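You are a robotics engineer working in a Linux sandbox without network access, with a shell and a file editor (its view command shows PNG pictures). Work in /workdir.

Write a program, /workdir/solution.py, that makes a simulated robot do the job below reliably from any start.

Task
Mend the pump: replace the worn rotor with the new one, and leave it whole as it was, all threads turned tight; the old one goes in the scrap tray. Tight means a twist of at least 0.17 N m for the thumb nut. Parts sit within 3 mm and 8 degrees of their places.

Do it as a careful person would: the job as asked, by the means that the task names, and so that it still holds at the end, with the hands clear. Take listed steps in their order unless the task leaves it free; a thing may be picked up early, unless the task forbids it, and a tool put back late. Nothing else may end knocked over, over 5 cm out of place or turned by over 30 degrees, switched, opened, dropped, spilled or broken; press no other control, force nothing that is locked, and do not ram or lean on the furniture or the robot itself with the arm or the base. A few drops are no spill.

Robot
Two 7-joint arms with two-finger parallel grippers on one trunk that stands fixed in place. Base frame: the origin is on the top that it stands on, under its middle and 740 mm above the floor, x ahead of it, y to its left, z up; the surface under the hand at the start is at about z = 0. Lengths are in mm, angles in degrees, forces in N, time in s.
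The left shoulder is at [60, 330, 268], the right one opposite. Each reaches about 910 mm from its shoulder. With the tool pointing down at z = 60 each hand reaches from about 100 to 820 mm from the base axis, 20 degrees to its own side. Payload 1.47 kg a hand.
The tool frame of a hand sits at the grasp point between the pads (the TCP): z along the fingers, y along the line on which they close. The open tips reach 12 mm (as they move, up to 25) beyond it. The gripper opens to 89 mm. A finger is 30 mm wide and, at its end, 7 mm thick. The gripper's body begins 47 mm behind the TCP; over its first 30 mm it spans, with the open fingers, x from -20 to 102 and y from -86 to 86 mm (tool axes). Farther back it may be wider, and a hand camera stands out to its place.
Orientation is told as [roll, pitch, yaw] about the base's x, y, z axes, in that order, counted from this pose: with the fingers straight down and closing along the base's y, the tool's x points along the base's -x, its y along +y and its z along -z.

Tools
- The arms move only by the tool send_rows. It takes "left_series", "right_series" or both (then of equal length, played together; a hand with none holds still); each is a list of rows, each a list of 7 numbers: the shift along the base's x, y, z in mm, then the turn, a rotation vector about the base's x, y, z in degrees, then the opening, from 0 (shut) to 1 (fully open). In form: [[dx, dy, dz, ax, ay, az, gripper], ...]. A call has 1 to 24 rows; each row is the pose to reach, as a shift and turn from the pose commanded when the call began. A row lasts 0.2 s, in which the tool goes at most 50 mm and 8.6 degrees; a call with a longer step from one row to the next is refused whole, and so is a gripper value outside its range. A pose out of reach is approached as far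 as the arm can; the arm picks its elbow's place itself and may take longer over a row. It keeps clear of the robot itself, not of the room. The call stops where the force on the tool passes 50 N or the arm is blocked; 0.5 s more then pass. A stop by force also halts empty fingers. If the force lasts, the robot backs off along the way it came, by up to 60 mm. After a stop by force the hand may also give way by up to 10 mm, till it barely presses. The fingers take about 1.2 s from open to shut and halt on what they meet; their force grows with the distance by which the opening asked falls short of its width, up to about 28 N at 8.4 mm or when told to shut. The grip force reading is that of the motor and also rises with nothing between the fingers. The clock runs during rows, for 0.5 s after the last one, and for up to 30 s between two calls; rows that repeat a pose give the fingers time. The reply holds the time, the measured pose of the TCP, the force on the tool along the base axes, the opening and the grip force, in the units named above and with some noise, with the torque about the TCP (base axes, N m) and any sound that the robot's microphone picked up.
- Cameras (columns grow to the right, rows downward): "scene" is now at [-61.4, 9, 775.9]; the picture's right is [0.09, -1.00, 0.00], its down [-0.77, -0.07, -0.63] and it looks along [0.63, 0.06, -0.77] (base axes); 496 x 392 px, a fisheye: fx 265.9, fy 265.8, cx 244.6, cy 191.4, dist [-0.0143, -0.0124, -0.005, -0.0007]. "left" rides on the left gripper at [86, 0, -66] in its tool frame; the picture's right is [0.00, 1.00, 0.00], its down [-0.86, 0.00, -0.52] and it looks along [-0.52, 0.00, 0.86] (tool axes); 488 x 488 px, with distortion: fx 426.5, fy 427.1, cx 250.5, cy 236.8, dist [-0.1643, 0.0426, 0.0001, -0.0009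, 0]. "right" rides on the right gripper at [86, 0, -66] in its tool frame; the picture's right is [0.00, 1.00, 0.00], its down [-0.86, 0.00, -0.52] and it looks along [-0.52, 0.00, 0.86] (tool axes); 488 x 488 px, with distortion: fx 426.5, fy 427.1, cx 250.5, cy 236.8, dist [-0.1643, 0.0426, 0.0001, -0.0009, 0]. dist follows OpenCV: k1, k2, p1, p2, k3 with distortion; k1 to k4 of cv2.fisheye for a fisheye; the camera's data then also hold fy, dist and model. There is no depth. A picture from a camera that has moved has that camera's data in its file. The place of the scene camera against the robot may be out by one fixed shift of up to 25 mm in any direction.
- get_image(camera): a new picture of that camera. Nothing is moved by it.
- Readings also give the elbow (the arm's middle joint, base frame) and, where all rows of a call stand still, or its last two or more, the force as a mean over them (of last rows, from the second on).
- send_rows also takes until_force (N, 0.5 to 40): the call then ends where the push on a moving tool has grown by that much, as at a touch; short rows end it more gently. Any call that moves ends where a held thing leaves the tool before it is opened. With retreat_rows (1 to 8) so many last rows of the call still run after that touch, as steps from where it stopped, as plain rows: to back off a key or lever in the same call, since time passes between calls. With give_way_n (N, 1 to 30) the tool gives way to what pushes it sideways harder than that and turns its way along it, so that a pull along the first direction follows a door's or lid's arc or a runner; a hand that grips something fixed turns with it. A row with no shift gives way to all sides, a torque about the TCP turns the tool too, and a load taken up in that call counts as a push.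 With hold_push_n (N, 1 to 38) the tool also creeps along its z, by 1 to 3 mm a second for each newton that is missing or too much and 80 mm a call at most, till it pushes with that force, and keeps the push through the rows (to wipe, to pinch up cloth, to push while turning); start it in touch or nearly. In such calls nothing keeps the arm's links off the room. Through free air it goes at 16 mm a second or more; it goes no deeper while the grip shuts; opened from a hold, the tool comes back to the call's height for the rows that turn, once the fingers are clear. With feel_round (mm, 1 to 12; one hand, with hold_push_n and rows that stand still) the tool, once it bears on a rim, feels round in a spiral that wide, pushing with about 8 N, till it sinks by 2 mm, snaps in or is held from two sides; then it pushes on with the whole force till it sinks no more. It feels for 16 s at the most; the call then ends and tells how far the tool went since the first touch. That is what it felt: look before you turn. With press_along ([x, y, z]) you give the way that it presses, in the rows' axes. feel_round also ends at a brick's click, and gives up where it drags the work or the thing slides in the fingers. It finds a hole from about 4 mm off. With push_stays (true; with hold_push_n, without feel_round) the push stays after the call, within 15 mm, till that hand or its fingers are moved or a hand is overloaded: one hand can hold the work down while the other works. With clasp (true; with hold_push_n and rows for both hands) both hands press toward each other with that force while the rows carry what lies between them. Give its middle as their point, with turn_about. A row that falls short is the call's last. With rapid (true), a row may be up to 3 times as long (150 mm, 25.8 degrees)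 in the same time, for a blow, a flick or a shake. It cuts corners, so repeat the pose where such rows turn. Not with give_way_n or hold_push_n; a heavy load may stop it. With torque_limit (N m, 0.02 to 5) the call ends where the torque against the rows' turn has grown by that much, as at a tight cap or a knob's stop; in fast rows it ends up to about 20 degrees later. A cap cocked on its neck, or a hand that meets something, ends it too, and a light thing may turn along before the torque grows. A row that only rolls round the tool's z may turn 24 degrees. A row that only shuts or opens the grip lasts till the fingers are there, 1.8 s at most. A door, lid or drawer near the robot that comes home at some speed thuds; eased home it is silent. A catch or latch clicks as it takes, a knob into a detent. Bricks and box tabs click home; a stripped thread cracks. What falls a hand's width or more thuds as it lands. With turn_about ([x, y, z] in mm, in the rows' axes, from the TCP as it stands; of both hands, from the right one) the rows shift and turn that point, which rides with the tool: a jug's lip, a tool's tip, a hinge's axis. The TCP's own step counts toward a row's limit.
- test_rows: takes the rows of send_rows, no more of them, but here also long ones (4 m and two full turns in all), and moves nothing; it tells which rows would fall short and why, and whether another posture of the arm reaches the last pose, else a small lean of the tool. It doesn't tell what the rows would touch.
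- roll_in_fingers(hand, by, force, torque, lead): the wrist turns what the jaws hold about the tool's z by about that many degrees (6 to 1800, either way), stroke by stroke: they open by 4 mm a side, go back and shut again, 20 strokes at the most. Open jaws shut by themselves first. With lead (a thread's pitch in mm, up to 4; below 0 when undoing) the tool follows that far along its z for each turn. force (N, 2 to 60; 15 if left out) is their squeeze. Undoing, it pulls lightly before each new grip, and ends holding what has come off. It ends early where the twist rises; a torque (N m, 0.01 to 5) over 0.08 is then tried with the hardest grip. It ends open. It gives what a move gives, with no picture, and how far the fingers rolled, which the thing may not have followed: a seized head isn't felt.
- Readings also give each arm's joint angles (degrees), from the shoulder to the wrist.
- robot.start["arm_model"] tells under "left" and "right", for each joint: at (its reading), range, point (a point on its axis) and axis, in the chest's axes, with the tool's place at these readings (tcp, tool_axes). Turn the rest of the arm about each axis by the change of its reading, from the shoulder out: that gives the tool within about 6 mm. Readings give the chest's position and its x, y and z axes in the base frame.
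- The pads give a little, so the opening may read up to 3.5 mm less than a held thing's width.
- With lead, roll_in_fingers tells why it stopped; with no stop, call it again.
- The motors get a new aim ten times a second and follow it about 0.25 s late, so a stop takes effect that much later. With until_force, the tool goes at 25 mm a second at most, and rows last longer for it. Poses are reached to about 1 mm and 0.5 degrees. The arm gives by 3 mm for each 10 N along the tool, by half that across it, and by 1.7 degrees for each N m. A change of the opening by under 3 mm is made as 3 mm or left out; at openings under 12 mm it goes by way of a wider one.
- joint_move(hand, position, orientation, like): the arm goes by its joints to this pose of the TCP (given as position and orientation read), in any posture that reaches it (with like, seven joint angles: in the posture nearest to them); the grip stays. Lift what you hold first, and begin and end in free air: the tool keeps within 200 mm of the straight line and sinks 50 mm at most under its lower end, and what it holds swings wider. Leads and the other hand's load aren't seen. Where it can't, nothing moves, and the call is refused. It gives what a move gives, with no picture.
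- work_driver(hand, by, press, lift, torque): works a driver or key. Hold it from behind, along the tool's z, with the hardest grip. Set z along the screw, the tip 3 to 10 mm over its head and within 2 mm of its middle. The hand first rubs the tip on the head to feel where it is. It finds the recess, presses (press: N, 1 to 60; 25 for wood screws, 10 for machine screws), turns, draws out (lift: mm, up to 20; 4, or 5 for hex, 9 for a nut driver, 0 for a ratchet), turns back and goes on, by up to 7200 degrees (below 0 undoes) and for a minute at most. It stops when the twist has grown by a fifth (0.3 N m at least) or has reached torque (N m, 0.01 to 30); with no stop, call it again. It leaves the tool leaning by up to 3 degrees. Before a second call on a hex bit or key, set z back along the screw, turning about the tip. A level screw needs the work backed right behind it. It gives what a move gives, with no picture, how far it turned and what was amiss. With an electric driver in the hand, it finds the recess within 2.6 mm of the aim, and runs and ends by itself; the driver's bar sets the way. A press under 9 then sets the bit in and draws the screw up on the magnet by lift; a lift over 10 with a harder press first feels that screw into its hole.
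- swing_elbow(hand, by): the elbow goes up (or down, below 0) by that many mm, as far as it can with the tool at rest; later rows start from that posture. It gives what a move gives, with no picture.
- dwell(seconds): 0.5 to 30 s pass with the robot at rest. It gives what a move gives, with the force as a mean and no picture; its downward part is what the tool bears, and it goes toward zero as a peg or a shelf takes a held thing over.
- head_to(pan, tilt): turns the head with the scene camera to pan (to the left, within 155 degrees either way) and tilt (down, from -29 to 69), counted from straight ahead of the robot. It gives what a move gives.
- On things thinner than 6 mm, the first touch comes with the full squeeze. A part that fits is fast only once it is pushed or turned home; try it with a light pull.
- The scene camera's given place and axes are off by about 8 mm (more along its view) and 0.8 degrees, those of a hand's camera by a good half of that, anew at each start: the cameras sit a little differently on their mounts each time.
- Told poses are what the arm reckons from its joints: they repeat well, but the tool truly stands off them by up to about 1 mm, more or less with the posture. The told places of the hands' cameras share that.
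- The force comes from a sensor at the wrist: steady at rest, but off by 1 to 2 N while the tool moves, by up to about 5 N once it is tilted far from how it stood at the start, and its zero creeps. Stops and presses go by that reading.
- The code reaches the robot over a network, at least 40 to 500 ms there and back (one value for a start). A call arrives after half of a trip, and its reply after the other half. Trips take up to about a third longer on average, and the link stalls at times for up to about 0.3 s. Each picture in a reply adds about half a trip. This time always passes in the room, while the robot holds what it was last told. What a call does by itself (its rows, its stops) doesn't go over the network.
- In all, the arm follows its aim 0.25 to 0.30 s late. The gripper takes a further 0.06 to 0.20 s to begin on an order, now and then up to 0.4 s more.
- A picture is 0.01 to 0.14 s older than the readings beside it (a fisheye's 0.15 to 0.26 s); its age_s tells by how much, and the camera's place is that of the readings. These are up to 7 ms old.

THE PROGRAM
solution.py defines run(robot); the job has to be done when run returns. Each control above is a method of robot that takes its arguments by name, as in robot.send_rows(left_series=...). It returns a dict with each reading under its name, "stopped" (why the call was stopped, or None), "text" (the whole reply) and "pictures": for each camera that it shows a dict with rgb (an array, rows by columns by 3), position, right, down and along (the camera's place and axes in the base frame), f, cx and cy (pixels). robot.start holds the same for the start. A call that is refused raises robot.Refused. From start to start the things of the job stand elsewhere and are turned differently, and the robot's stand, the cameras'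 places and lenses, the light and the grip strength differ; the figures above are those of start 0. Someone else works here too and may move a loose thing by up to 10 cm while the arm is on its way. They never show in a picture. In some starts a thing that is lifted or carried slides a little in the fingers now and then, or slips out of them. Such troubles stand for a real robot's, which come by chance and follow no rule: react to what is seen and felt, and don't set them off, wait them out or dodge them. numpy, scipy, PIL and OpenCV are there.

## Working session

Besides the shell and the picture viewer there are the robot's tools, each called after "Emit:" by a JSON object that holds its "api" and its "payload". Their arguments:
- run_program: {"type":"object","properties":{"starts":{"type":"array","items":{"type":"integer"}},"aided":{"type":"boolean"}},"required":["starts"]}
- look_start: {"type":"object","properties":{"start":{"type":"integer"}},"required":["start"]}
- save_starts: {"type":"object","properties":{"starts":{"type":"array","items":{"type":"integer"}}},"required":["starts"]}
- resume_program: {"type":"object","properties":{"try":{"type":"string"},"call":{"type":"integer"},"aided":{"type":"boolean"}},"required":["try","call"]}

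Start 0 reads:
time_s: 0.0
left_position: [426.0, 181.3, 280.9]
left_orientation: [0.0, 0.0, 0.0]
left_contact_force: [0.0, 0.0, 0.0]
left_moment: [0.0, 0.0, 0.0]
left_width: 88.9
left_gripper_force: 0.0
left_joint angles: [38.9, -16.6, -14.9, 124.6, -4.4, 71.5, -154.0]
left_elbow: [41.0, 361.9, 562.9]
right_position: [367.6, -135.3, 347.4]
right_orientation: [0.0, 0.0, 0.0]
right_contact_force: [0.0, 0.0, 0.0]
right_moment: [0.0, 0.0, 0.0]
right_width: 88.9
right_gripper_force: 0.1
right_joint angles: [59.8, -24.1, -21.5, 119.0, -8.7, 83.7, -139.1]
right_elbow: [39.0, -404.8, 555.0]
chest position: [-0.1, -0.0, 267.9]
chest axes: [[1.0, 0.0, 0.0], [0.0, 1.0, 0.0], [0.0, 0.0, 1.0]]
head pan, tilt: [5.2, 50.6]
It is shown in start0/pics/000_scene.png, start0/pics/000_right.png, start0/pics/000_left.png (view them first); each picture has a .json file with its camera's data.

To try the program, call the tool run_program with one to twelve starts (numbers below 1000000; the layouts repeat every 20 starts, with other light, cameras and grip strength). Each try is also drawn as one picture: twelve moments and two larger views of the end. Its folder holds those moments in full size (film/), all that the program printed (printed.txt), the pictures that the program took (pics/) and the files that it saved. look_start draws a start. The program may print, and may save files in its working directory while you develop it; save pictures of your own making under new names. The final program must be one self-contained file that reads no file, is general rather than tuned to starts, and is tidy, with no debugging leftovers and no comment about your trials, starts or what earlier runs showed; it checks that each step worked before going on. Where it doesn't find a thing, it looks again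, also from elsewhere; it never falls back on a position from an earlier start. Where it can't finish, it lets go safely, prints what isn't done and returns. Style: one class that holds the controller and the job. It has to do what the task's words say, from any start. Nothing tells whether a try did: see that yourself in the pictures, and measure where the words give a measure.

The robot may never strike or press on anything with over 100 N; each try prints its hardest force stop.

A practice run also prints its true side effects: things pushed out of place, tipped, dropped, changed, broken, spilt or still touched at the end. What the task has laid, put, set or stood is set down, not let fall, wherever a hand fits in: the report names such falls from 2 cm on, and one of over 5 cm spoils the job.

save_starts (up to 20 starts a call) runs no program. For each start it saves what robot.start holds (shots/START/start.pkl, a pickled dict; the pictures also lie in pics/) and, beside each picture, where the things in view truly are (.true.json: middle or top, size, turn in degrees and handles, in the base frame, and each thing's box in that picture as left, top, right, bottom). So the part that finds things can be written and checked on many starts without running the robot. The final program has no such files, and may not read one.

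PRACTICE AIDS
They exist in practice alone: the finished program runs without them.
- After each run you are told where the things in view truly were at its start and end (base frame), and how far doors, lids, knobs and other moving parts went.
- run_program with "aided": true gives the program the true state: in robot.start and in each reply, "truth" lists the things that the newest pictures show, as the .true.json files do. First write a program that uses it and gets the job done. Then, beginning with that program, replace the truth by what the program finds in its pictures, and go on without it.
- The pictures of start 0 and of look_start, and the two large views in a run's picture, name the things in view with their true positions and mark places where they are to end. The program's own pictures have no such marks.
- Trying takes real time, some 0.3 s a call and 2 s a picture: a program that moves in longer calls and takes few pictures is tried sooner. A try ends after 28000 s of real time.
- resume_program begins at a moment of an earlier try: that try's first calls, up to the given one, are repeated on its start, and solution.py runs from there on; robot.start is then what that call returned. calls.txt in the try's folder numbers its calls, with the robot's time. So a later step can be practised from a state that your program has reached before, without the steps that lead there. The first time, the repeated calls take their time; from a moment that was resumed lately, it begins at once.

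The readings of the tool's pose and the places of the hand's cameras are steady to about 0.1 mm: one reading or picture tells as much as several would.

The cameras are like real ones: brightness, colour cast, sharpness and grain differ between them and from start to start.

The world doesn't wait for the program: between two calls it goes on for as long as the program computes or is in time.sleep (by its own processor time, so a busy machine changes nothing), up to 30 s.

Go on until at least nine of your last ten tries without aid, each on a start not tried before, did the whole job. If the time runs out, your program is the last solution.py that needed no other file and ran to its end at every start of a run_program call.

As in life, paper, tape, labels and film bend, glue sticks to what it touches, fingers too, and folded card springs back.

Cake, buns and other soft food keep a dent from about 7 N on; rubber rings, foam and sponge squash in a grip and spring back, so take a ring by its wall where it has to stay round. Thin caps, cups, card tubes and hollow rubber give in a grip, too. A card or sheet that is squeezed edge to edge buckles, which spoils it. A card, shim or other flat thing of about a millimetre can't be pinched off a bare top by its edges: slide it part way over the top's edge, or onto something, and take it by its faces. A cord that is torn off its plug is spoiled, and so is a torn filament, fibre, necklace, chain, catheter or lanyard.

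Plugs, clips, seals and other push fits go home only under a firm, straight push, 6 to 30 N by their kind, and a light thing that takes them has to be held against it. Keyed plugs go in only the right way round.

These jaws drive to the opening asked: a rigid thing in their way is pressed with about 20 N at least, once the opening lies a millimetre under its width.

```bash
cd /workdir; ls -laR . | head -50; cat start0/pics/*.json; nproc; free -g; python3 -c "import cv2, scipy, numpy; print(cv2.__version__, scipy.__version__, numpy.__version__)"; pip list 2>/dev/null
```

```text
.:
total 16
drwxr-xr-x  4 agent agent 4096 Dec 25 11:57 .
drwxr-xr-x 22 root  root  4096 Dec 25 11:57 ..
drwxr-xr-x  2 agent agent 4096 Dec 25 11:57 pics
drwxr-xr-x  3 agent agent 4096 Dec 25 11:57 start0

./pics:
total 8
drwxr-xr-x 2 agent agent 4096 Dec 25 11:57 .
drwxr-xr-x 4 agent agent 4096 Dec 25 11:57 ..

./start0:
total 12
drwxr-xr-x 3 agent agent 4096 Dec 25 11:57 .
drwxr-xr-x 4 agent agent 4096 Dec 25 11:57 ..
drwxr-xr-x 2 agent agent 4096 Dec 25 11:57 pics

./start0/pics:
total 1028
drwxr-xr-x 2 agent agent   4096 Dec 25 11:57 .
drwxr-xr-x 3 agent agent   4096 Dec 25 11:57 ..
-rw-r--r-- 1 agent agent    272 Jan  1  1970 000_left.json
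-rw-r--r-- 1 agent agent 362524 Jan  1  1970 000_left.png
-rw-r--r-- 1 agent agent    273 Jan  1  1970 000_right.json
-rw-r--r-- 1 agent agent 351763 Jan  1  1970 000_right.png
-rw-r--r-- 1 agent agent    269 Jan  1  1970 000_scene.json
-rw-r--r-- 1 agent agent 312550 Jan  1  1970 000_scene.png
{"position": [338.6, 181.0, 346.3], "right": [-0.0007, 1.0, 0.0012], "down": [0.8563, -0.0001, 0.5164], "along": [0.5164, 0.0015, -0.8563], "f": 426.5, "cx": 250.5, "cy": 236.8, "fy": 427.1, "dist": [-0.1643, 0.0426, 0.0001, -0.0009, 0], "model": "radial", "age_s": 0.037}{"position": [280.2, -135.3, 413.4], "right": [-0.0008, 1.0, 0.0016], "down": [0.8557, -0.0001, 0.5174], "along": [0.5174, 0.0017, -0.8557], "f": 426.5, "cx": 250.5, "cy": 236.8, "fy": 427.1, "dist": [-0.1643, 0.0426, 0.0001, -0.0009, 0], "model": "radial", "age_s": 0.017}{"position": [-61.4, 9.0, 775.9], "right": [0.09, -0.9959, 0.0], "down": [-0.7696, -0.0695, -0.6348], "along": [0.6322, 0.0571, -0.7727], "f": 265.9, "cx": 244.6, "cy": 191.4, "fy": 265.8, "dist": [-0.0143, -0.0124, -0.005, -0.0007], "model": "fisheye", "age_s": 0.207}2
               total        used        free      shared  buff/cache   available
Mem:               3           0           3           0           0           3
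Swap:              0           0           0
4.12.0 1.16.1 2.3.5
```

View /workdir/start0/pics/000_scene.png

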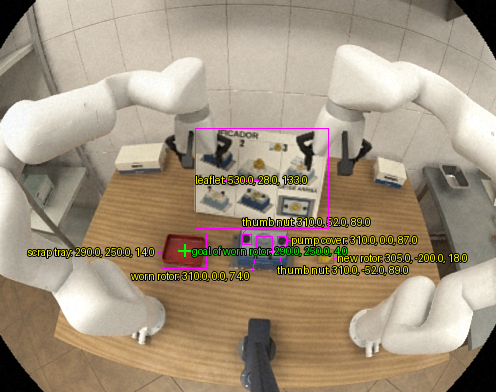

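View /workdir/start0/pics/000_right.png

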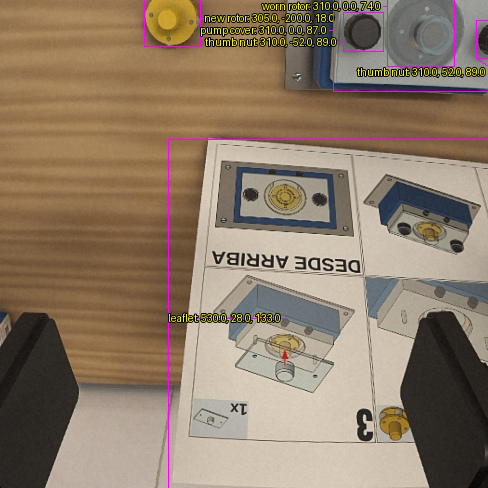

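View /workdir/start0/pics/000_left.png

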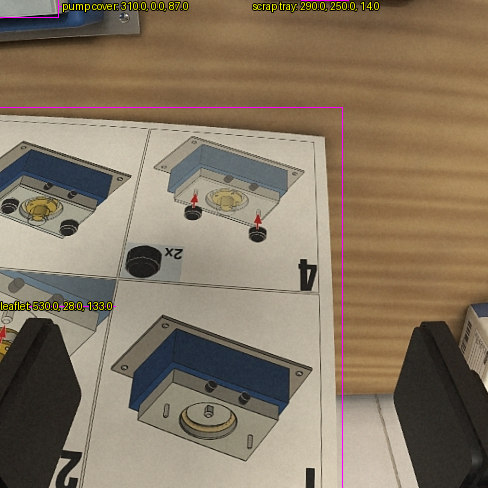

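Emit:
{"api": "save_starts", "payload": {"starts": [0,1,2,3,4,5,6,7,8,9,10,11,12,13,14,15,16,17,18,19]}}

```text
shots/0: start.pkl, pics/000_scene.true.json, pics/000_right.true.json, pics/000_left.true.json
shots/1: start.pkl, pics/000_scene.true.json, pics/000_right.true.json, pics/000_left.true.json
shots/2: start.pkl, pics/000_scene.true.json, pics/000_right.true.json, pics/000_left.true.json
shots/3: start.pkl, pics/000_scene.true.json, pics/000_right.true.json, pics/000_left.true.json
shots/4: start.pkl, pics/000_scene.true.json, pics/000_right.true.json, pics/000_left.true.json
shots/5: start.pkl, pics/000_scene.true.json, pics/000_right.true.json, pics/000_left.true.json
shots/6: start.pkl, pics/000_scene.true.json, pics/000_right.true.json, pics/000_left.true.json
shots/7: start.pkl, pics/000_scene.true.json, pics/000_right.true.json, pics/000_left.true.json
shots/8: start.pkl, pics/000_scene.true.json, pics/000_right.true.json, pics/000_left.true.json
shots/9: start.pkl, pics/000_scene.true.json, pics/000_right.true.json, pics/000_left.true.json
shots/10: start.pkl, pics/000_scene.true.json, pics/000_right.true.json, pics/000_left.true.json
shots/11: start.pkl, pics/000_scene.true.json, pics/000_right.true.json, pics/000_left.true.json
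shots/12: start.pkl, pics/000_scene.true.json, pics/000_right.true.json, pics/000_left.true.json
shots/13: start.pkl, pics/000_scene.true.json, pics/000_right.true.json, pics/000_left.true.json
shots/14: start.pkl, pics/000_scene.true.json, pics/000_right.true.json, pics/000_left.true.json
shots/15: start.pkl, pics/000_scene.true.json, pics/000_right.true.json, pics/000_left.true.json
shots/16: start.pkl, pics/000_scene.true.json, pics/000_right.true.json, pics/000_left.true.json
shots/17: start.pkl, pics/000_scene.true.json, pics/000_right.true.json, pics/000_left.true.json
shots/18: start.pkl, pics/000_scene.true.json, pics/000_right.true.json, pics/000_left.true.json
shots/19: start.pkl, pics/000_scene.true.json, pics/000_right.true.json, pics/000_left.true.json
```

Emit:
{"api": "look_start", "payload": {"start": 1}}

```text
time_s: 0.0
left_position: [316.5, 52.1, 380.9]
left_orientation: [-0.1, -0.1, 0.0]
left_contact_force: [0.0, 0.0, 0.0]
left_moment: [0.0, 0.0, 0.0]
left_width: 88.7
left_gripper_force: 0.1
left_joint angles: [40.5, -18.6, 5.5, 110.6, 1.8, 87.8, -134.4]
left_elbow: [23.2, 355.1, 562.0]
right_position: [350.0, -175.0, 351.3]
right_orientation: [0.0, -0.1, 0.1]
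right_contact_force: [0.0, 0.0, 0.0]
right_moment: [0.0, 0.0, 0.0]
right_width: 88.7
right_gripper_force: 0.0
right_joint angles: [62.4, -32.6, -24.5, 123.3, -13.0, 87.0, -138.0]
right_elbow: [25.1, -445.0, 541.0]
chest position: [-0.1, -0.0, 268.0]
chest axes: [[1.0, 0.0, 0.0], [0.0, 1.0, 0.0], [0.0, 0.0, 1.0]]
head pan, tilt: [2.5, 45.0]
pictures: runs/002_start1/pics/000_scene.png, runs/002_start1/pics/000_right.png, runs/002_start1/pics/000_left.png
```

```bash
cd /workdir; ls shots/0 shots/0/pics; cat shots/0/pics/000_scene.true.json; echo; python3 -c "
import pickle
d=pickle.load(open('shots/0/start.pkl','rb'))
for k,v in d.items():
    if k=='pictures':
        for c,p in v.items(): print(c,{a:(b if a!='rgb' else b.shape) for a,b in p.items()})
    else: print(k,repr(v))
"
```

```text
shots/0:
pics
start.pkl

shots/0/pics:
000_left.json
000_left.png
000_left.true.json
000_right.json
000_right.png
000_right.true.json
000_scene.json
000_scene.png
000_scene.true.json
{"time_s": 0.0, "things": [{"name": "new rotor", "centre": [305.0, -200.0, 18.0], "size": [46.0, 46.0, 36.0], "yaw": 78.0, "tilt": 0, "foot_top_z": [0.0, 36.0], "box": [317, 249, 333, 263]}, {"name": "pump cover", "centre": [310.0, 0.0, 87.0], "size": [132.0, 78.0, 25.0], "yaw": -90.0, "tilt": 0, "foot_top_z": [74.0, 99.0], "box": [241, 229, 287, 255]}, {"name": "thumb nut", "centre": [310.0, 52.0, 89.0], "size": [25.0, 25.0, 19.0], "yaw": -90.0, "tilt": 0, "foot_top_z": [79.0, 98.0], "box": [242, 234, 251, 244]}, {"name": "thumb nut", "centre": [310.0, -52.0, 89.0], "size": [25.0, 25.0, 19.0], "yaw": -90.0, "tilt": 0, "foot_top_z": [79.0, 98.0], "box": [277, 236, 286, 246]}, {"name": "worn rotor", "centre": [310.0, 0.0, 74.0], "size": [46.0, 46.0, 36.0], "yaw": -90.0, "tilt": 0, "foot_top_z": [56.0, 92.0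], "box": [256, 236, 272, 252]}, {"name": "scrap tray", "top": [290.0, 250.0, 4.0], "size": [116.0, 86.0], "yaw": -90.0}, {"name": "leaflet", "centre": [530.0, 28.0, 133.0], "size": [420.0, 193.0, 265.0], "yaw": -95.0, "tilt": 0, "foot_top_z": [0.0, 265.0], "box": [195, 128, 328, 228]}, {"name": "scrap tray", "centre": [290.0, 250.0, 14.0], "size": [130.0, 100.0, 28.0], "yaw": -90.0, "tilt": 0, "foot_top_z": [0.0, 28.0], "box": [161, 233, 206, 268]}]}
stopped None
text 'time_s: 0.0\nleft_position: [426.0, 181.3, 280.9]\nleft_orientation: [0.0, 0.0, 0.0]\nleft_contact_force: [0.0, 0.0, 0.0]\nleft_moment: [0.0, 0.0, 0.0]\nleft_width: 88.9\nleft_gripper_force: 0.0\nleft_joint angles: [38.9, -16.6, -14.9, 124.6, -4.4, 71.5, -154.0]\nleft_elbow: [41.0, 361.9, 562.9]\nright_position: [367.6, -135.3, 347.4]\nright_orientation: [0.0, 0.0, 0.0]\nright_contact_force: [0.0, 0.0, 0.0]\nright_moment: [0.0, 0.0, 0.0]\nright_width: 88.9\nright_gripper_force: 0.1\nright_joint angles: [59.8, -24.1, -21.5, 119.0, -8.7, 83.7, -139.1]\nright_elbow: [39.0, -404.8, 555.0]\nchest position: [-0.1, -0.0, 267.9]\nchest axes: [[1.0, 0.0, 0.0], [0.0, 1.0, 0.0], [0.0, 0.0, 1.0]]\nhead pan, tilt: [5.2, 50.6]'
time_s 0.0
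left_position [426.0, 181.3, 280.9]
left_orientation [0.0, 0.0, 0.0]
left_contact_force [0.0, 0.0, 0.0]
left_moment [0.0, 0.0, 0.0]
left_width 88.9
left_gripper_force 0.0
left_joint angles [38.9, -16.6, -14.9, 124.6, -4.4, 71.5, -154.0]
left_elbow [41.0, 361.9, 562.9]
right_position [367.6, -135.3, 347.4]
right_orientation [0.0, 0.0, 0.0]
right_contact_force [0.0, 0.0, 0.0]
right_moment [0.0, 0.0, 0.0]
right_width 88.9
right_gripper_force 0.1
right_joint angles [59.8, -24.1, -21.5, 119.0, -8.7, 83.7, -139.1]
right_elbow [39.0, -404.8, 555.0]
chest position [-0.1, -0.0, 267.9]
chest axes [[1.0, 0.0, 0.0], [0.0, 1.0, 0.0], [0.0, 0.0, 1.0]]
head pan, tilt [5.2, 50.6]
scene {'position': array([-61.4,   9. , 775.9]), 'right': array([ 0.09  , -0.9959,  0.    ]), 'down': array([-0.7696, -0.0695, -0.6348]), 'along': array([ 0.6322,  0.0571, -0.7727]), 'f': 265.9, 'cx': 244.6, 'cy': 191.4, 'fy': 265.8, 'dist': array([-0.0143, -0.0124, -0.005 , -0.0007]), 'model': 'fisheye', 'age_s': 0.207, 'rgb': (392, 496, 3)}
right {'position': array([ 280.2, -135.3,  413.4]), 'right': array([-8.0e-04,  1.0e+00,  1.6e-03]), 'down': array([ 8.557e-01, -1.000e-04,  5.174e-01]), 'along': array([ 0.5174,  0.0017, -0.8557]), 'f': 426.5, 'cx': 250.5, 'cy': 236.8, 'fy': 427.1, 'dist': array([-1.643e-01,  4.260e-02,  1.000e-04, -9.000e-04,  0.000e+00]), 'model': 'radial', 'age_s': 0.017, 'rgb': (488, 488, 3)}
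left {'position': array([338.6, 181. , 346.3]), 'right': array([-7.0e-04,  1.0e+00,  1.2e-03]), 'down': array([ 8.563e-01, -1.000e-04,  5.164e-01]), 'along': array([ 0.5164,  0.0015, -0.8563]), 'f': 426.5, 'cx': 250.5, 'cy': 236.8, 'fy': 427.1, 'dist': array([-1.643e-01,  4.260e-02,  1.000e-04, -9.000e-04,  0.000e+00]), 'model': 'radial', 'age_s': 0.037, 'rgb': (488, 488, 3)}
arm_model {'left': {'at': [38.89, -16.58, -14.88, 124.64, -4.41, 71.46, -153.96], 'range': [[-175.0, 175.0], [-116.0, 118.0], [-175.0, 175.0], [-3.0, 181.0], [-175.0, 175.0], [-95.0, 178.0], [-175.0, 175.0]], 'point': [[60.0, 330.0, 0.0], [60.0, 330.0, 0.0], [-5.1, 382.5, 280.9], [41.2, 362.5, 295.3], [357.8, 214.6, 259.7], [357.8, 214.6, 259.7], [426.1, 181.3, 162.7]], 'axis': [[0.0, 0.0, -1.0], [0.6279, 0.7783, 0.0], [0.2221, -0.1792, -0.9584], [0.4153, 0.9068, -0.0733], [-0.852, 0.4159, 0.3179], [0.4385, 0.8987, -0.0004], [0.0002, 0.0004, 1.0]], 'slides': [False, False, False, False, False, False, False], 'tcp': [426.0, 181.2, 12.9], 'tool_axes': [[-1.0, -0.0005, 0.0002], [-0.0005, 1.0, -0.0004], [-0.0002, -0.0004, -1.0]]}, 'right': {'at': [59.76, -24.12, -21.52, 118.96, -8.69, 83.7, -139.11], 'range': [[-175.0, 175.0], [-116.0, 118.0], [-175.0, 175.0], [-3.0, 181.0], [-175.0, 175.0], [-95.0, 178.0], [-175.0, 175.0]], 'point': [[60.0, -330.0, 0.0], [60.0, -330.0, 0.0], [-0.3, -433.5, 267.4], [38.8, -404.6, 287.4], [310.0, -185.0, 326.1], [310.0, -185.0, 326.1], [367.5, -135.2, 229.2]], 'axis': [[0.0, 0.0, 1.0], [-0.8639, 0.5037, 0.0], [-0.2059, -0.3531, 0.9127], [-0.635, 0.7578, 0.1499], [0.7511, 0.6511, -0.1093], [-0.655, 0.7556, -0.0003], [0.0006, 0.0, -1.0]], 'slides': [False, False, False, False, False, False, False], 'tcp': [367.6, -135.2, 79.4], 'tool_axes': [[-1.0, -0.0005, -0.0006], [-0.0005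, 1.0, 0.0], [0.0006, 0.0, -1.0]]}}
```

```bash
cd /workdir; mkdir -p dev; python3 -c "
import pickle, numpy as np, cv2, json
for c in ['scene','left','right']:
  ims=[]
  for s in range(20):
    d=pickle.load(open(f'shots/{s}/start.pkl','rb'))
    im=d['pictures'][c]['rgb'][:,:,::-1].copy()
    cv2.putText(im,str(s),(10,30),0,1,(0,255,0),2)
    ims.append(im)
  for k in range(2):
    a=ims[k*10:k*10+10]; a=a+[a[0]*0]*2
    cv2.imwrite(f'dev/m_{c}_{k}.png',np.vstack([np.hstack(a[i*4:i*4+4]) for i in range(3)]))
for s in range(20):
    t=json.load(open(f'shots/{s}/pics/000_scene.true.json'))
    print(s, json.dumps(t)[:1500])
" | cut -c1-1500
```

```text
0 {"time_s": 0.0, "things": [{"name": "new rotor", "centre": [305.0, -200.0, 18.0], "size": [46.0, 46.0, 36.0], "yaw": 78.0, "tilt": 0, "foot_top_z": [0.0, 36.0], "box": [317, 249, 333, 263]}, {"name": "pump cover", "centre": [310.0, 0.0, 87.0], "size": [132.0, 78.0, 25.0], "yaw": -90.0, "tilt": 0, "foot_top_z": [74.0, 99.0], "box": [241, 229, 287, 255]}, {"name": "thumb nut", "centre": [310.0, 52.0, 89.0], "size": [25.0, 25.0, 19.0], "yaw": -90.0, "tilt": 0, "foot_top_z": [79.0, 98.0], "box": [242, 234, 251, 244]}, {"name": "thumb nut", "centre": [310.0, -52.0, 89.0], "size": [25.0, 25.0, 19.0], "yaw": -90.0, "tilt": 0, "foot_top_z": [79.0, 98.0], "box": [277, 236, 286, 246]}, {"name": "worn rotor", "centre": [310.0, 0.0, 74.0], "size": [46.0, 46.0, 36.0], "yaw": -90.0, "tilt": 0, "foot_top_z": [56.0, 92.0], "box": [256, 236, 272, 252]}, {"name": "scrap tray", "top": [290.0, 250.0, 4.0], "size": [116.0, 86.0], "yaw": -90.0}, {"name": "leaflet", "centre": [530.0, 28.0, 133.0], "size": [420.0, 193.0, 265.0], "yaw": -95.0, "tilt": 0, "foot_top_z": [0.0, 265.0], "box": [195, 128, 328, 228]}, {"name": "scrap tray", "centre":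 [290.0, 250.0, 14.0], "size": [130.0, 100.0, 28.0], "yaw": -90.0, "tilt": 0, "foot_top_z": [0.0, 28.0], "box": [161, 233, 206, 268]}]}
1 {"time_s": 0.0, "things": [{"name": "new rotor", "centre": [252.0, -247.0, 18.0], "size": [46.0, 46.0, 36.0], "yaw": -48.0, "tilt": 0, "foot_top_z": [0.0, 36.0], "box": [314, 299, 330, 315]}, {"name": "pump cover", "centre": [310.0, -50.0, 87.0], "size": [132.0, 78.0, 25.0], "yaw": -90.0, "tilt": 0, "foot_top_z": [74.0, 99.0], "box": [238, 268, 284, 295]}, {"name": "thumb nut", "centre": [310.0, 2.0, 89.0], "size": [25.0, 25.0, 19.0], "yaw": -90.0, "tilt": 0, "foot_top_z": [79.0, 98.0], "box": [239, 275, 247, 283]}, {"name": "thumb nut", "centre": [310.0, -102.0, 89.0], "size": [25.0, 25.0, 19.0], "yaw": -90.0, "tilt": 0, "foot_top_z": [79.0, 98.0], "box": [275, 276, 284, 284]}, {"name": "worn rotor", "centre": [310.0, -50.0, 74.0], "size": [46.0, 46.0, 36.0], "yaw": -90.0, "tilt": 0, "foot_top_z": [56.0, 92.0], "box": [253, 276, 269, 291]}, {"name": "scrap tray", "top": [290.0, 200.0, 4.0], "size": [116.0, 86.0], "yaw": -90.0}, {"name": "leaflet", "centre": [552.0, -81.0, 133.0], "size": [420.0, 193.0, 265.0], "yaw": -86.0, "tilt": 0, "foot_top_z": [0.0, 265.0], "box": [209, 166, 333, 255]}, {"name": "scrap tray", "centre": [290.0, 200.0, 14.0], "size": [130.0, 100.0, 28.0], "yaw": -90.0, "tilt": 0, "foot_top_z": [0.0, 28.0], "box": [156, 273, 204, 308]}]}
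2 {"time_s": 0.0, "things": [{"name": "new rotor", "centre": [251.0, -218.0, 18.0], "size": [46.0, 46.0, 36.0], "yaw": -53.0, "tilt": 0, "foot_top_z": [0.0, 36.0], "box": [333, 186, 347, 202]}, {"name": "pump cover", "centre": [310.0, -50.0, 87.0], "size": [132.0, 78.0, 25.0], "yaw": -90.0, "tilt": 0, "foot_top_z": [74.0, 99.0], "box": [269, 139, 318, 169]}, {"name": "thumb nut", "centre": [310.0, 2.0, 89.0], "size": [25.0, 25.0, 19.0], "yaw": -90.0, "tilt": 0, "foot_top_z": [79.0, 98.0], "box": [272, 143, 281, 153]}, {"name": "thumb nut", "centre": [310.0, -102.0, 89.0], "size": [25.0, 25.0, 19.0], "yaw": -90.0, "tilt": 0, "foot_top_z": [79.0, 98.0], "box": [308, 151, 317, 160]}, {"name": "worn rotor", "centre": [310.0, -50.0, 74.0], "size": [46.0, 46.0, 36.0], "yaw": -90.0, "tilt": 0, "foot_top_z": [56.0, 92.0], "box": [285, 150, 301, 164]}, {"name": "scrap tray", "top": [290.0, 200.0, 4.0], "size": [116.0, 86.0], "yaw": -90.0}, {"name": "leaflet", "centre": [571.0, 6.0, 133.0], "size": [420.0, 193.0, 265.0], "yaw": -94.0, "tilt": 0, "foot_top_z": [0.0, 265.0], "box": [221, 31, 375, 140]}, {"name": "scrap tray", "centre": [290.0, 200.0, 14.0], "size": [130.0, 100.0, 28.0], "yaw": -90.0, "tilt": 0, "foot_top_z": [0.0, 28.0], "box": [187, 135, 234, 172]}]}
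3 {"time_s": 0.0, "things": [{"name": "new rotor", "centre": [431.0, -259.0, 18.0], "size": [46.0, 46.0, 36.0], "yaw": -118.0, "tilt": 0, "foot_top_z": [0.0, 36.0], "box": [303, 231, 317, 244]}, {"name": "pump cover", "centre": [360.0, 0.0, 87.0], "size": [132.0, 78.0, 25.0], "yaw": -90.0, "tilt": 0, "foot_top_z": [74.0, 99.0], "box": [214, 239, 259, 264]}, {"name": "thumb nut", "centre": [360.0, 52.0, 89.0], "size": [25.0, 25.0, 19.0], "yaw": -90.0, "tilt": 0, "foot_top_z": [79.0, 98.0], "box": [215, 246, 224, 255]}, {"name": "thumb nut", "centre": [360.0, -52.0, 89.0], "size": [25.0, 25.0, 19.0], "yaw": -90.0, "tilt": 0, "foot_top_z": [79.0, 98.0], "box": [250, 244, 258, 253]}, {"name": "worn rotor", "centre": [360.0, 0.0, 74.0], "size": [46.0, 46.0, 36.0], "yaw": -90.0, "tilt": 0, "foot_top_z": [56.0, 92.0], "box": [229, 246, 245, 262]}, {"name": "scrap tray", "top": [340.0, 250.0, 4.0], "size": [116.0, 86.0], "yaw": -90.0}, {"name": "scrap tray", "centre": [340.0, 250.0, 14.0], "size": [130.0, 100.0, 28.0], "yaw": -90.0, "tilt": 0, "foot_top_z": [0.0, 28.0], "box": [140, 252, 183, 286]}, {"name": "leaflet", "centre": [635.0, 112.0, 133.0], "size": [420.0, 193.0, 265.0], "yaw": -95.0, "tilt": 0, "foot_top_z": [0.0, 265.0], "box": [146, 138, 260, 222]}]}
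4 {"time_s": 0.0, "things": [{"name": "new rotor", "centre": [250.0, -258.0, 18.0], "size": [46.0, 46.0, 36.0], "yaw": 114.0, "tilt": 0, "foot_top_z": [0.0, 36.0], "box": [289, 177, 304, 191]}, {"name": "pump cover", "centre": [360.0, -50.0, 87.0], "size": [132.0, 78.0, 25.0], "yaw": -90.0, "tilt": 0, "foot_top_z": [74.0, 99.0], "box": [201, 141, 249, 169]}, {"name": "thumb nut", "centre": [360.0, 2.0, 89.0], "size": [25.0, 25.0, 19.0], "yaw": -90.0, "tilt": 0, "foot_top_z": [79.0, 98.0], "box": [204, 151, 212, 160]}, {"name": "thumb nut", "centre": [360.0, -102.0, 89.0], "size": [25.0, 25.0, 19.0], "yaw": -90.0, "tilt": 0, "foot_top_z": [79.0, 98.0], "box": [237, 145, 246, 154]}, {"name": "worn rotor", "centre": [360.0, -50.0, 74.0], "size": [46.0, 46.0, 36.0], "yaw": -90.0, "tilt": 0, "foot_top_z": [56.0, 92.0], "box": [218, 149, 231, 164]}, {"name": "scrap tray", "top": [340.0, 200.0, 4.0], "size": [116.0, 86.0], "yaw": -90.0}, {"name": "scrap tray", "centre": [340.0, 200.0, 14.0], "size": [130.0, 100.0, 28.0], "yaw": -90.0, "tilt": 0, "foot_top_z": [0.0, 28.0], "box": [132, 167, 173, 203]}, {"name": "leaflet", "centre": [689.0, -138.0, 133.0], "size": [420.0, 193.0, 265.0], "yaw": -100.0, "tilt": 0, "foot_top_z": [0.0, 265.0], "box": [166, 36, 291, 117]}]}
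5 {"time_s": 0.0, "things": [{"name": "new rotor", "centre": [136.0, -43.0, 18.0], "size": [46.0, 46.0, 36.0], "yaw": 12.0, "tilt": 0, "foot_top_z": [0.0, 36.0], "box": [281, 212, 298, 229]}, {"name": "pump cover", "centre": [310.0, -50.0, 87.0], "size": [132.0, 78.0, 25.0], "yaw": -90.0, "tilt": 0, "foot_top_z": [74.0, 99.0], "box": [286, 141, 335, 176]}, {"name": "thumb nut", "centre": [310.0, 2.0, 89.0], "size": [25.0, 25.0, 19.0], "yaw": -90.0, "tilt": 0, "foot_top_z": [79.0, 98.0], "box": [289, 146, 298, 156]}, {"name": "thumb nut", "centre": [310.0, -102.0, 89.0], "size": [25.0, 25.0, 19.0], "yaw": -90.0, "tilt": 0, "foot_top_z": [79.0, 98.0], "box": [324, 157, 334, 166]}, {"name": "worn rotor", "centre": [310.0, -50.0, 74.0], "size": [46.0, 46.0, 36.0], "yaw": -90.0, "tilt": 0, "foot_top_z": [56.0, 92.0], "box": [302, 152, 317, 168]}, {"name": "scrap tray", "top": [290.0, 200.0, 4.0], "size": [116.0, 86.0], "yaw": -90.0}, {"name": "leaflet", "centre": [531.0, 35.0, 133.0], "size": [420.0, 193.0, 265.0], "yaw": -85.0, "tilt": 0, "foot_top_z": [0.0, 265.0], "box": [229, 36, 387, 147]}, {"name": "scrap tray", "centre": [290.0, 200.0, 14.0], "size": [130.0, 100.0, 28.0], "yaw": -90.0, "tilt": 0, "foot_top_z": [0.0, 28.0], "box": [201, 131, 250, 172]}]}
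6 {"time_s": 0.0, "things": [{"name": "new rotor", "centre": [450.0, -273.0, 18.0], "size": [46.0, 46.0, 36.0], "yaw": 152.0, "tilt": 0, "foot_top_z": [0.0, 36.0], "box": [259, 259, 272, 271]}, {"name": "pump cover", "centre": [310.0, -50.0, 87.0], "size": [132.0, 78.0, 25.0], "yaw": -90.0, "tilt": 0, "foot_top_z": [74.0, 99.0], "box": [186, 289, 235, 324]}, {"name": "thumb nut", "centre": [310.0, 2.0, 89.0], "size": [25.0, 25.0, 19.0], "yaw": -90.0, "tilt": 0, "foot_top_z": [79.0, 98.0], "box": [188, 303, 198, 312]}, {"name": "thumb nut", "centre": [310.0, -102.0, 89.0], "size": [25.0, 25.0, 19.0], "yaw": -90.0, "tilt": 0, "foot_top_z": [79.0, 98.0], "box": [223, 296, 232, 305]}, {"name": "worn rotor", "centre": [310.0, -50.0, 74.0], "size": [46.0, 46.0, 36.0], "yaw": -90.0, "tilt": 0, "foot_top_z": [56.0, 92.0], "box": [204, 299, 219, 315]}, {"name": "scrap tray", "top": [290.0, 200.0, 4.0], "size": [116.0, 86.0], "yaw": -90.0}, {"name": "leaflet", "centre": [605.0, 77.0, 133.0], "size": [420.0, 193.0, 265.0], "yaw": -78.0, "tilt": 0, "foot_top_z": [0.0, 265.0], "box": [87, 174, 226, 299]}, {"name": "scrap tray", "centre": [290.0, 200.0, 14.0], "size": [130.0, 100.0, 28.0], "yaw": -90.0, "tilt": 0, "foot_top_z": [0.0, 28.0], "box": [112, 310, 162, 356]}]}
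7 {"time_s": 0.0, "things": [{"name": "new rotor", "centre": [279.0, -41.0, 18.0], "size": [46.0, 46.0, 36.0], "yaw": -51.0, "tilt": 0, "foot_top_z": [0.0, 36.0], "box": [303, 167, 318, 182]}, {"name": "pump cover", "centre": [360.0, 100.0, 87.0], "size": [132.0, 78.0, 25.0], "yaw": -90.0, "tilt": 0, "foot_top_z": [74.0, 99.0], "box": [256, 112, 305, 144]}, {"name": "thumb nut", "centre": [360.0, 152.0, 89.0], "size": [25.0, 25.0, 19.0], "yaw": -90.0, "tilt": 0, "foot_top_z": [79.0, 98.0], "box": [260, 113, 269, 121]}, {"name": "thumb nut", "centre": [360.0, 48.0, 89.0], "size": [25.0, 25.0, 19.0], "yaw": -90.0, "tilt": 0, "foot_top_z": [79.0, 98.0], "box": [292, 126, 301, 135]}, {"name": "worn rotor", "centre": [360.0, 100.0, 74.0], "size": [46.0, 46.0, 36.0], "yaw": -90.0, "tilt": 0, "foot_top_z": [56.0, 92.0], "box": [272, 120, 287, 136]}, {"name": "scrap tray", "top": [340.0, 350.0, 4.0], "size": [116.0, 86.0], "yaw": -90.0}, {"name": "scrap tray", "centre": [340.0, 350.0, 14.0], "size": [130.0, 100.0, 28.0], "yaw": -90.0, "tilt": 0, "foot_top_z": [0.0, 28.0], "box": [183, 98, 229, 135]}, {"name": "leaflet", "centre": [658.0, 210.0, 133.0], "size": [420.0, 193.0, 265.0], "yaw": -99.0, "tilt": 0, "foot_top_z": [0.0, 265.0], "box": [218, -4, 358, 114]}]}
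8 {"time_s": 0.0, "things": [{"name": "new rotor", "centre": [371.0, -171.0, 18.0], "size": [46.0, 46.0, 36.0], "yaw": 62.0, "tilt": 0, "foot_top_z": [0.0, 36.0], "box": [359, 201, 372, 216]}, {"name": "pump cover", "centre": [310.0, 0.0, 87.0], "size": [132.0, 78.0, 25.0], "yaw": -90.0, "tilt": 0, "foot_top_z": [74.0, 99.0], "box": [295, 172, 342, 211]}, {"name": "thumb nut", "centre": [310.0, 52.0, 89.0], "size": [25.0, 25.0, 19.0], "yaw": -90.0, "tilt": 0, "foot_top_z": [79.0, 98.0], "box": [300, 176, 309, 185]}, {"name": "thumb nut", "centre": [310.0, -52.0, 89.0], "size": [25.0, 25.0, 19.0], "yaw": -90.0, "tilt": 0, "foot_top_z": [79.0, 98.0], "box": [331, 191, 340, 202]}, {"name": "worn rotor", "centre": [310.0, 0.0, 74.0], "size": [46.0, 46.0, 36.0], "yaw": -90.0, "tilt": 0, "foot_top_z": [56.0, 92.0], "box": [310, 185, 326, 201]}, {"name": "scrap tray", "top": [290.0, 250.0, 4.0], "size": [116.0, 86.0], "yaw": -90.0}, {"name": "leaflet", "centre": [575.0, -89.0, 133.0], "size": [420.0, 193.0, 265.0], "yaw": -102.0, "tilt": 0, "foot_top_z": [0.0, 265.0], "box": [296, 60, 448, 208]}, {"name": "scrap tray", "centre": [290.0, 250.0, 14.0], "size": [130.0, 100.0, 28.0], "yaw": -90.0, "tilt": 0, "foot_top_z": [0.0, 28.0], "box": [217, 149, 265, 191]}]}
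9 {"time_s": 0.0, "things": [{"name": "new rotor", "centre": [202.0, -65.0, 18.0], "size": [46.0, 46.0, 36.0], "yaw": -114.0, "tilt": 0, "foot_top_z": [0.0, 36.0], "box": [255, 264, 270, 280]}, {"name": "pump cover", "centre": [310.0, -50.0, 87.0], "size": [132.0, 78.0, 25.0], "yaw": -90.0, "tilt": 0, "foot_top_z": [74.0, 99.0], "box": [233, 218, 279, 244]}, {"name": "thumb nut", "centre": [310.0, 2.0, 89.0], "size": [25.0, 25.0, 19.0], "yaw": -90.0, "tilt": 0, "foot_top_z": [79.0, 98.0], "box": [233, 226, 242, 235]}, {"name": "thumb nut", "centre": [310.0, -102.0, 89.0], "size": [25.0, 25.0, 19.0], "yaw": -90.0, "tilt": 0, "foot_top_z": [79.0, 98.0], "box": [268, 223, 278, 232]}, {"name": "worn rotor", "centre": [310.0, -50.0, 74.0], "size": [46.0, 46.0, 36.0], "yaw": -90.0, "tilt": 0, "foot_top_z": [56.0, 92.0], "box": [247, 226, 263, 240]}, {"name": "scrap tray", "top": [290.0, 200.0, 4.0], "size": [116.0, 86.0], "yaw": -90.0}, {"name": "scrap tray", "centre": [290.0, 200.0, 14.0], "size": [130.0, 100.0, 28.0], "yaw": -90.0, "tilt": 0, "foot_top_z": [0.0, 28.0], "box": [154, 233, 197, 268]}, {"name": "leaflet", "centre": [657.0, -104.0, 133.0], "size": [420.0, 193.0, 265.0], "yaw": -90.0, "tilt": 0, "foot_top_z": [0.0, 265.0], "box": [196, 97, 317, 184]}]}
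10 {"time_s": 0.0, "things": [{"name": "new rotor", "centre": [234.0, -233.0, 18.0], "size": [46.0, 46.0, 36.0], "yaw": -89.0, "tilt": 0, "foot_top_z": [0.0, 36.0], "box": [296, 199, 311, 215]}, {"name": "pump cover", "centre": [360.0, 0.0, 87.0], "size": [132.0, 78.0, 25.0], "yaw": -90.0, "tilt": 0, "foot_top_z": [74.0, 99.0], "box": [201, 154, 246, 181]}, {"name": "thumb nut", "centre": [360.0, 52.0, 89.0], "size": [25.0, 25.0, 19.0], "yaw": -90.0, "tilt": 0, "foot_top_z": [79.0, 98.0], "box": [201, 162, 210, 172]}, {"name": "thumb nut", "centre": [360.0, -52.0, 89.0], "size": [25.0, 25.0, 19.0], "yaw": -90.0, "tilt": 0, "foot_top_z": [79.0, 98.0], "box": [237, 160, 245, 169]}, {"name": "worn rotor", "centre": [360.0, 0.0, 74.0], "size": [46.0, 46.0, 36.0], "yaw": -90.0, "tilt": 0, "foot_top_z": [56.0, 92.0], "box": [217, 162, 231, 177]}, {"name": "scrap tray", "top": [340.0, 250.0, 4.0], "size": [116.0, 86.0], "yaw": -90.0}, {"name": "scrap tray", "centre": [340.0, 250.0, 14.0], "size": [130.0, 100.0, 28.0], "yaw": -90.0, "tilt": 0, "foot_top_z": [0.0, 28.0], "box": [130, 176, 170, 209]}, {"name": "leaflet", "centre": [696.0, -125.0, 133.0], "size": [420.0, 193.0, 265.0], "yaw": -90.0, "tilt": 0, "foot_top_z": [0.0, 265.0], "box": [182, 43, 310, 129]}]}
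11 {"time_s": 0.0, "things": [{"name": "new rotor", "centre": [233.0, -246.0, 18.0], "size": [46.0, 46.0, 36.0], "yaw": 113.0, "tilt": 0, "foot_top_z": [0.0, 36.0], "box": [250, 300, 263, 314]}, {"name": "pump cover", "centre": [310.0, 0.0, 87.0], "size": [132.0, 78.0, 25.0], "yaw": -90.0, "tilt": 0, "foot_top_z": [74.0, 99.0], "box": [147, 284, 197, 325]}, {"name": "thumb nut", "centre": [310.0, 52.0, 89.0], "size": [25.0, 25.0, 19.0], "yaw": -90.0, "tilt": 0, "foot_top_z": [79.0, 98.0], "box": [149, 303, 158, 313]}, {"name": "thumb nut", "centre": [310.0, -52.0, 89.0], "size": [25.0, 25.0, 19.0], "yaw": -90.0, "tilt": 0, "foot_top_z": [79.0, 98.0], "box": [182, 293, 190, 302]}, {"name": "worn rotor", "centre": [310.0, 0.0, 74.0], "size": [46.0, 46.0, 36.0], "yaw": -90.0, "tilt": 0, "foot_top_z": [56.0, 92.0], "box": [164, 299, 180, 314]}, {"name": "scrap tray", "top": [290.0, 250.0, 4.0], "size": [116.0, 86.0], "yaw": -90.0}, {"name": "leaflet", "centre": [554.0, -85.0, 133.0], "size": [420.0, 193.0, 265.0], "yaw": -74.0, "tilt": 0, "foot_top_z": [0.0, 265.0], "box": [100, 174, 240, 303]}, {"name": "scrap tray", "centre": [290.0, 250.0, 14.0], "size": [130.0, 100.0, 28.0], "yaw": -90.0, "tilt": 0, "foot_top_z": [0.0, 28.0], "box": [80, 311, 131, 363]}]}
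12 {"time_s": 0.0, "things": [{"name": "new rotor", "centre": [177.0, -46.0, 18.0], "size": [46.0, 46.0, 36.0], "yaw": -106.0, "tilt": 0, "foot_top_z": [0.0, 36.0], "box": [307, 225, 323, 242]}, {"name": "pump cover", "centre": [310.0, 0.0, 87.0], "size": [132.0, 78.0, 25.0], "yaw": -90.0, "tilt": 0, "foot_top_z": [74.0, 99.0], "box": [301, 159, 350, 201]}, {"name": "thumb nut", "centre": [310.0, 52.0, 89.0], "size": [25.0, 25.0, 19.0], "yaw": -90.0, "tilt": 0, "foot_top_z": [79.0, 98.0], "box": [307, 164, 316, 175]}, {"name": "thumb nut", "centre": [310.0, -52.0, 89.0], "size": [25.0, 25.0, 19.0], "yaw": -90.0, "tilt": 0, "foot_top_z": [79.0, 98.0], "box": [339, 182, 348, 191]}, {"name": "worn rotor", "centre": [310.0, 0.0, 74.0], "size": [46.0, 46.0, 36.0], "yaw": -90.0, "tilt": 0, "foot_top_z": [56.0, 92.0], "box": [317, 175, 333, 190]}, {"name": "scrap tray", "top": [290.0, 250.0, 4.0], "size": [116.0, 86.0], "yaw": -90.0}, {"name": "scrap tray", "centre": [290.0, 250.0, 14.0], "size": [130.0, 100.0, 28.0], "yaw": -90.0, "tilt": 0, "foot_top_z": [0.0, 28.0], "box": [222, 135, 272, 178]}, {"name": "leaflet", "centre": [650.0, 92.0, 133.0], "size": [420.0, 193.0, 265.0], "yaw": -91.0, "tilt": 0, "foot_top_z": [0.0, 265.0], "box": [269, 23, 421, 156]}]}
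13 {"time_s": 0.0, "things": [{"name": "new rotor", "centre": [459.0, -266.0, 18.0], "size": [46.0, 46.0, 36.0], "yaw": -167.0, "tilt": 0, "foot_top_z": [0.0, 36.0], "box": [295, 132, 309, 145]}, {"name": "pump cover", "centre": [360.0, -100.0, 87.0], "size": [132.0, 78.0, 25.0], "yaw": -90.0, "tilt": 0, "foot_top_z": [74.0, 99.0], "box": [237, 141, 283, 165]}, {"name": "thumb nut", "centre": [360.0, -48.0, 89.0], "size": [25.0, 25.0, 19.0], "yaw": -90.0, "tilt": 0, "foot_top_z": [79.0, 98.0], "box": [238, 147, 246, 156]}, {"name": "thumb nut", "centre": [360.0, -152.0, 89.0], "size": [25.0, 25.0, 19.0], "yaw": -90.0, "tilt": 0, "foot_top_z": [79.0, 98.0], "box": [272, 145, 281, 155]}, {"name": "worn rotor", "centre": [360.0, -100.0, 74.0], "size": [46.0, 46.0, 36.0], "yaw": -90.0, "tilt": 0, "foot_top_z": [56.0, 92.0], "box": [251, 148, 267, 162]}, {"name": "scrap tray", "top": [340.0, 150.0, 4.0], "size": [116.0, 86.0], "yaw": -90.0}, {"name": "scrap tray", "centre": [340.0, 150.0, 14.0], "size": [130.0, 100.0, 28.0], "yaw": -90.0, "tilt": 0, "foot_top_z": [0.0, 28.0], "box": [160, 159, 201, 191]}, {"name": "leaflet", "centre": [683.0, -213.0, 133.0], "size": [420.0, 193.0, 265.0], "yaw": -102.0, "tilt": 0, "foot_top_z": [0.0, 265.0], "box": [221, 29, 343, 121]}]}
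14 {"time_s": 0.0, "things": [{"name": "new rotor", "centre": [271.0, -200.0, 18.0], "size": [46.0, 46.0, 36.0], "yaw": -99.0, "tilt": 0, "foot_top_z": [0.0, 36.0], "box": [275, 205, 289, 219]}, {"name": "pump cover", "centre": [360.0, 0.0, 87.0], "size": [132.0, 78.0, 25.0], "yaw": -90.0, "tilt": 0, "foot_top_z": [74.0, 99.0], "box": [193, 171, 238, 198]}, {"name": "thumb nut", "centre": [360.0, 52.0, 89.0], "size": [25.0, 25.0, 19.0], "yaw": -90.0, "tilt": 0, "foot_top_z": [79.0, 98.0], "box": [193, 180, 202, 189]}, {"name": "thumb nut", "centre": [360.0, -52.0, 89.0], "size": [25.0, 25.0, 19.0], "yaw": -90.0, "tilt": 0, "foot_top_z": [79.0, 98.0], "box": [227, 177, 237, 185]}, {"name": "worn rotor", "centre": [360.0, 0.0, 74.0], "size": [46.0, 46.0, 36.0], "yaw": -90.0, "tilt": 0, "foot_top_z": [56.0, 92.0], "box": [209, 179, 223, 194]}, {"name": "scrap tray", "top": [340.0, 250.0, 4.0], "size": [116.0, 86.0], "yaw": -90.0}, {"name": "scrap tray", "centre": [340.0, 250.0, 14.0], "size": [130.0, 100.0, 28.0], "yaw": -90.0, "tilt": 0, "foot_top_z": [0.0, 28.0], "box": [124, 193, 164, 226]}, {"name": "leaflet", "centre": [603.0, -15.0, 133.0], "size": [420.0, 193.0, 265.0], "yaw": -82.0, "tilt": 0, "foot_top_z": [0.0, 265.0], "box": [148, 69, 276, 175]}]}
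15 {"time_s": 0.0, "things": [{"name": "new rotor", "centre": [147.0, 82.0, 18.0], "size": [46.0, 46.0, 36.0], "yaw": -38.0, "tilt": 0, "foot_top_z": [0.0, 36.0], "box": [296, 201, 312, 216]}, {"name": "pump cover", "centre": [310.0, 100.0, 87.0], "size": [132.0, 78.0, 25.0], "yaw": -90.0, "tilt": 0, "foot_top_z": [74.0, 99.0], "box": [315, 139, 361, 184]}, {"name": "thumb nut", "centre": [310.0, 152.0, 89.0], "size": [25.0, 25.0, 19.0], "yaw": -90.0, "tilt": 0, "foot_top_z": [79.0, 98.0], "box": [322, 140, 332, 151]}, {"name": "thumb nut", "centre": [310.0, 48.0, 89.0], "size": [25.0, 25.0, 19.0], "yaw": -90.0, "tilt": 0, "foot_top_z": [79.0, 98.0], "box": [350, 165, 359, 174]}, {"name": "worn rotor", "centre": [310.0, 100.0, 74.0], "size": [46.0, 46.0, 36.0], "yaw": -90.0, "tilt": 0, "foot_top_z": [56.0, 92.0], "box": [330, 153, 347, 167]}, {"name": "scrap tray", "top": [290.0, 350.0, 4.0], "size": [116.0, 86.0], "yaw": -90.0}, {"name": "leaflet", "centre": [598.0, -7.0, 133.0], "size": [420.0, 193.0, 265.0], "yaw": -75.0, "tilt": 0, "foot_top_z": [0.0, 265.0], "box": [332, 47, 484, 190]}, {"name": "scrap tray", "centre": [290.0, 350.0, 14.0], "size": [130.0, 100.0, 28.0], "yaw": -90.0, "tilt": 0, "foot_top_z": [0.0, 28.0], "box": [268, 102, 295, 143]}]}
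16 {"time_s": 0.0, "things": [{"name": "new rotor", "centre": [295.0, -218.0, 18.0], "size": [46.0, 46.0, 36.0], "yaw": -52.0, "tilt": 0, "foot_top_z": [0.0, 36.0], "box": [325, 308, 341, 323]}, {"name": "pump cover", "centre": [360.0, 0.0, 87.0], "size": [132.0, 78.0, 25.0], "yaw": -90.0, "tilt": 0, "foot_top_z": [74.0, 99.0], "box": [250, 264, 295, 294]}, {"name": "thumb nut", "centre": [360.0, 52.0, 89.0], "size": [25.0, 25.0, 19.0], "yaw": -90.0, "tilt": 0, "foot_top_z": [79.0, 98.0], "box": [252, 270, 261, 279]}, {"name": "thumb nut", "centre": [360.0, -52.0, 89.0], "size": [25.0, 25.0, 19.0], "yaw": -90.0, "tilt": 0, "foot_top_z": [79.0, 98.0], "box": [285, 275, 294, 285]}, {"name": "worn rotor", "centre": [360.0, 0.0, 74.0], "size": [46.0, 46.0, 36.0], "yaw": -90.0, "tilt": 0, "foot_top_z": [56.0, 92.0], "box": [265, 274, 280, 288]}, {"name": "scrap tray", "top": [340.0, 250.0, 4.0], "size": [116.0, 86.0], "yaw": -90.0}, {"name": "scrap tray", "centre": [340.0, 250.0, 14.0], "size": [130.0, 100.0, 28.0], "yaw": -90.0, "tilt": 0, "foot_top_z": [0.0, 28.0], "box": [172, 261, 218, 297]}, {"name": "leaflet", "centre": [661.0, 13.0, 133.0], "size": [420.0, 193.0, 265.0], "yaw": -99.0, "tilt": 0, "foot_top_z": [0.0, 265.0], "box": [225, 156, 337, 259]}]}
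17 {"time_s": 0.0, "things": [{"name": "new rotor", "centre": [242.0, -210.0, 18.0], "size": [46.0, 46.0, 36.0], "yaw": 110.0, "tilt": 0, "foot_top_z": [0.0, 36.0], "box": [316, 244, 332, 260]}, {"name": "pump cover", "centre": [310.0, -50.0, 87.0], "size": [132.0, 78.0, 25.0], "yaw": -90.0, "tilt": 0, "foot_top_z": [74.0, 99.0], "box": [250, 210, 297, 235]}, {"name": "thumb nut", "centre": [310.0, 2.0, 89.0], "size": [25.0, 25.0, 19.0], "yaw": -90.0, "tilt": 0, "foot_top_z": [79.0, 98.0], "box": [251, 215, 261, 225]}, {"name": "thumb nut", "centre": [310.0, -102.0, 89.0], "size": [25.0, 25.0, 19.0], "yaw": -90.0, "tilt": 0, "foot_top_z": [79.0, 98.0], "box": [287, 215, 296, 224]}, {"name": "worn rotor", "centre": [310.0, -50.0, 74.0], "size": [46.0, 46.0, 36.0], "yaw": -90.0, "tilt": 0, "foot_top_z": [56.0, 92.0], "box": [264, 216, 280, 232]}, {"name": "scrap tray", "top": [290.0, 200.0, 4.0], "size": [116.0, 86.0], "yaw": -90.0}, {"name": "leaflet", "centre": [580.0, -174.0, 133.0], "size": [420.0, 193.0, 265.0], "yaw": -100.0, "tilt": 0, "foot_top_z": [0.0, 265.0], "box": [242, 94, 372, 198]}, {"name": "scrap tray", "centre": [290.0, 200.0, 14.0], "size": [130.0, 100.0, 28.0], "yaw": -90.0, "tilt": 0, "foot_top_z": [0.0, 28.0], "box": [167, 218, 213, 251]}]}
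18 {"time_s": 0.0, "things": [{"name": "new rotor", "centre": [356.0, -121.0, 18.0], "size": [46.0, 46.0, 36.0], "yaw": -148.0, "tilt": 0, "foot_top_z": [0.0, 36.0], "box": [313, 285, 328, 300]}, {"name": "pump cover", "centre": [310.0, 100.0, 87.0], "size": [132.0, 78.0, 25.0], "yaw": -90.0, "tilt": 0, "foot_top_z": [74.0, 99.0], "box": [228, 269, 275, 298]}, {"name": "thumb nut", "centre": [310.0, 152.0, 89.0], "size": [25.0, 25.0, 19.0], "yaw": -90.0, "tilt": 0, "foot_top_z": [79.0, 98.0], "box": [232, 274, 239, 283]}, {"name": "thumb nut", "centre": [310.0, 48.0, 89.0], "size": [25.0, 25.0, 19.0], "yaw": -90.0, "tilt": 0, "foot_top_z": [79.0, 98.0], "box": [266, 281, 274, 290]}, {"name": "worn rotor", "centre": [310.0, 100.0, 74.0], "size": [46.0, 46.0, 36.0], "yaw": -90.0, "tilt": 0, "foot_top_z": [56.0, 92.0], "box": [245, 278, 260, 292]}, {"name": "leaflet", "centre": [541.0, 53.0, 133.0], "size": [420.0, 193.0, 265.0], "yaw": -86.0, "tilt": 0, "foot_top_z": [0.0, 265.0], "box": [217, 172, 349, 271]}, {"name": "scrap tray", "centre": [290.0, 350.0, 14.0], "size": [130.0, 100.0, 28.0], "yaw": -90.0, "tilt": 0, "foot_top_z": [0.0, 28.0], "box": [162, 263, 201, 299]}]}
19 {"time_s": 0.0, "things": [{"name": "new rotor", "centre": [422.0, 83.0, 18.0], "size": [46.0, 46.0, 36.0], "yaw": -145.0, "tilt": 0, "foot_top_z": [0.0, 36.0], "box": [218, 217, 230, 230]}, {"name": "pump cover", "centre": [360.0, -50.0, 87.0], "size": [132.0, 78.0, 25.0], "yaw": -90.0, "tilt": 0, "foot_top_z": [74.0, 99.0], "box": [243, 216, 287, 240]}, {"name": "thumb nut", "centre": [360.0, 2.0, 89.0], "size": [25.0, 25.0, 19.0], "yaw": -90.0, "tilt": 0, "foot_top_z": [79.0, 98.0], "box": [243, 222, 253, 230]}, {"name": "thumb nut", "centre": [360.0, -102.0, 89.0], "size": [25.0, 25.0, 19.0], "yaw":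 -90.0, "tilt": 0, "foot_top_z": [79.0, 98.0], "box": [277, 222, 287, 231]}, {"name": "worn rotor", "centre": [360.0, -50.0, 74.0], "size": [46.0, 46.0, 36.0], "yaw": -90.0, "tilt": 0, "foot_top_z": [56.0, 92.0], "box": [256, 223, 272, 237]}, {"name": "scrap tray", "top": [340.0, 200.0, 4.0], "size": [116.0, 86.0], "yaw": -90.0}, {"name": "scrap tray", "centre": [340.0, 200.0, 14.0], "size": [130.0, 100.0, 28.0], "yaw": -90.0, "tilt": 0, "foot_top_z": [0.0, 28.0], "box": [165, 226, 208, 257]}, {"name": "leaflet", "centre": [624.0, 25.0, 133.0], "size": [420.0, 193.0, 265.0], "yaw": -95.0, "tilt": 0, "foot_top_z": [0.0, 265.0], "box": [183, 114, 302, 204]}]}
```

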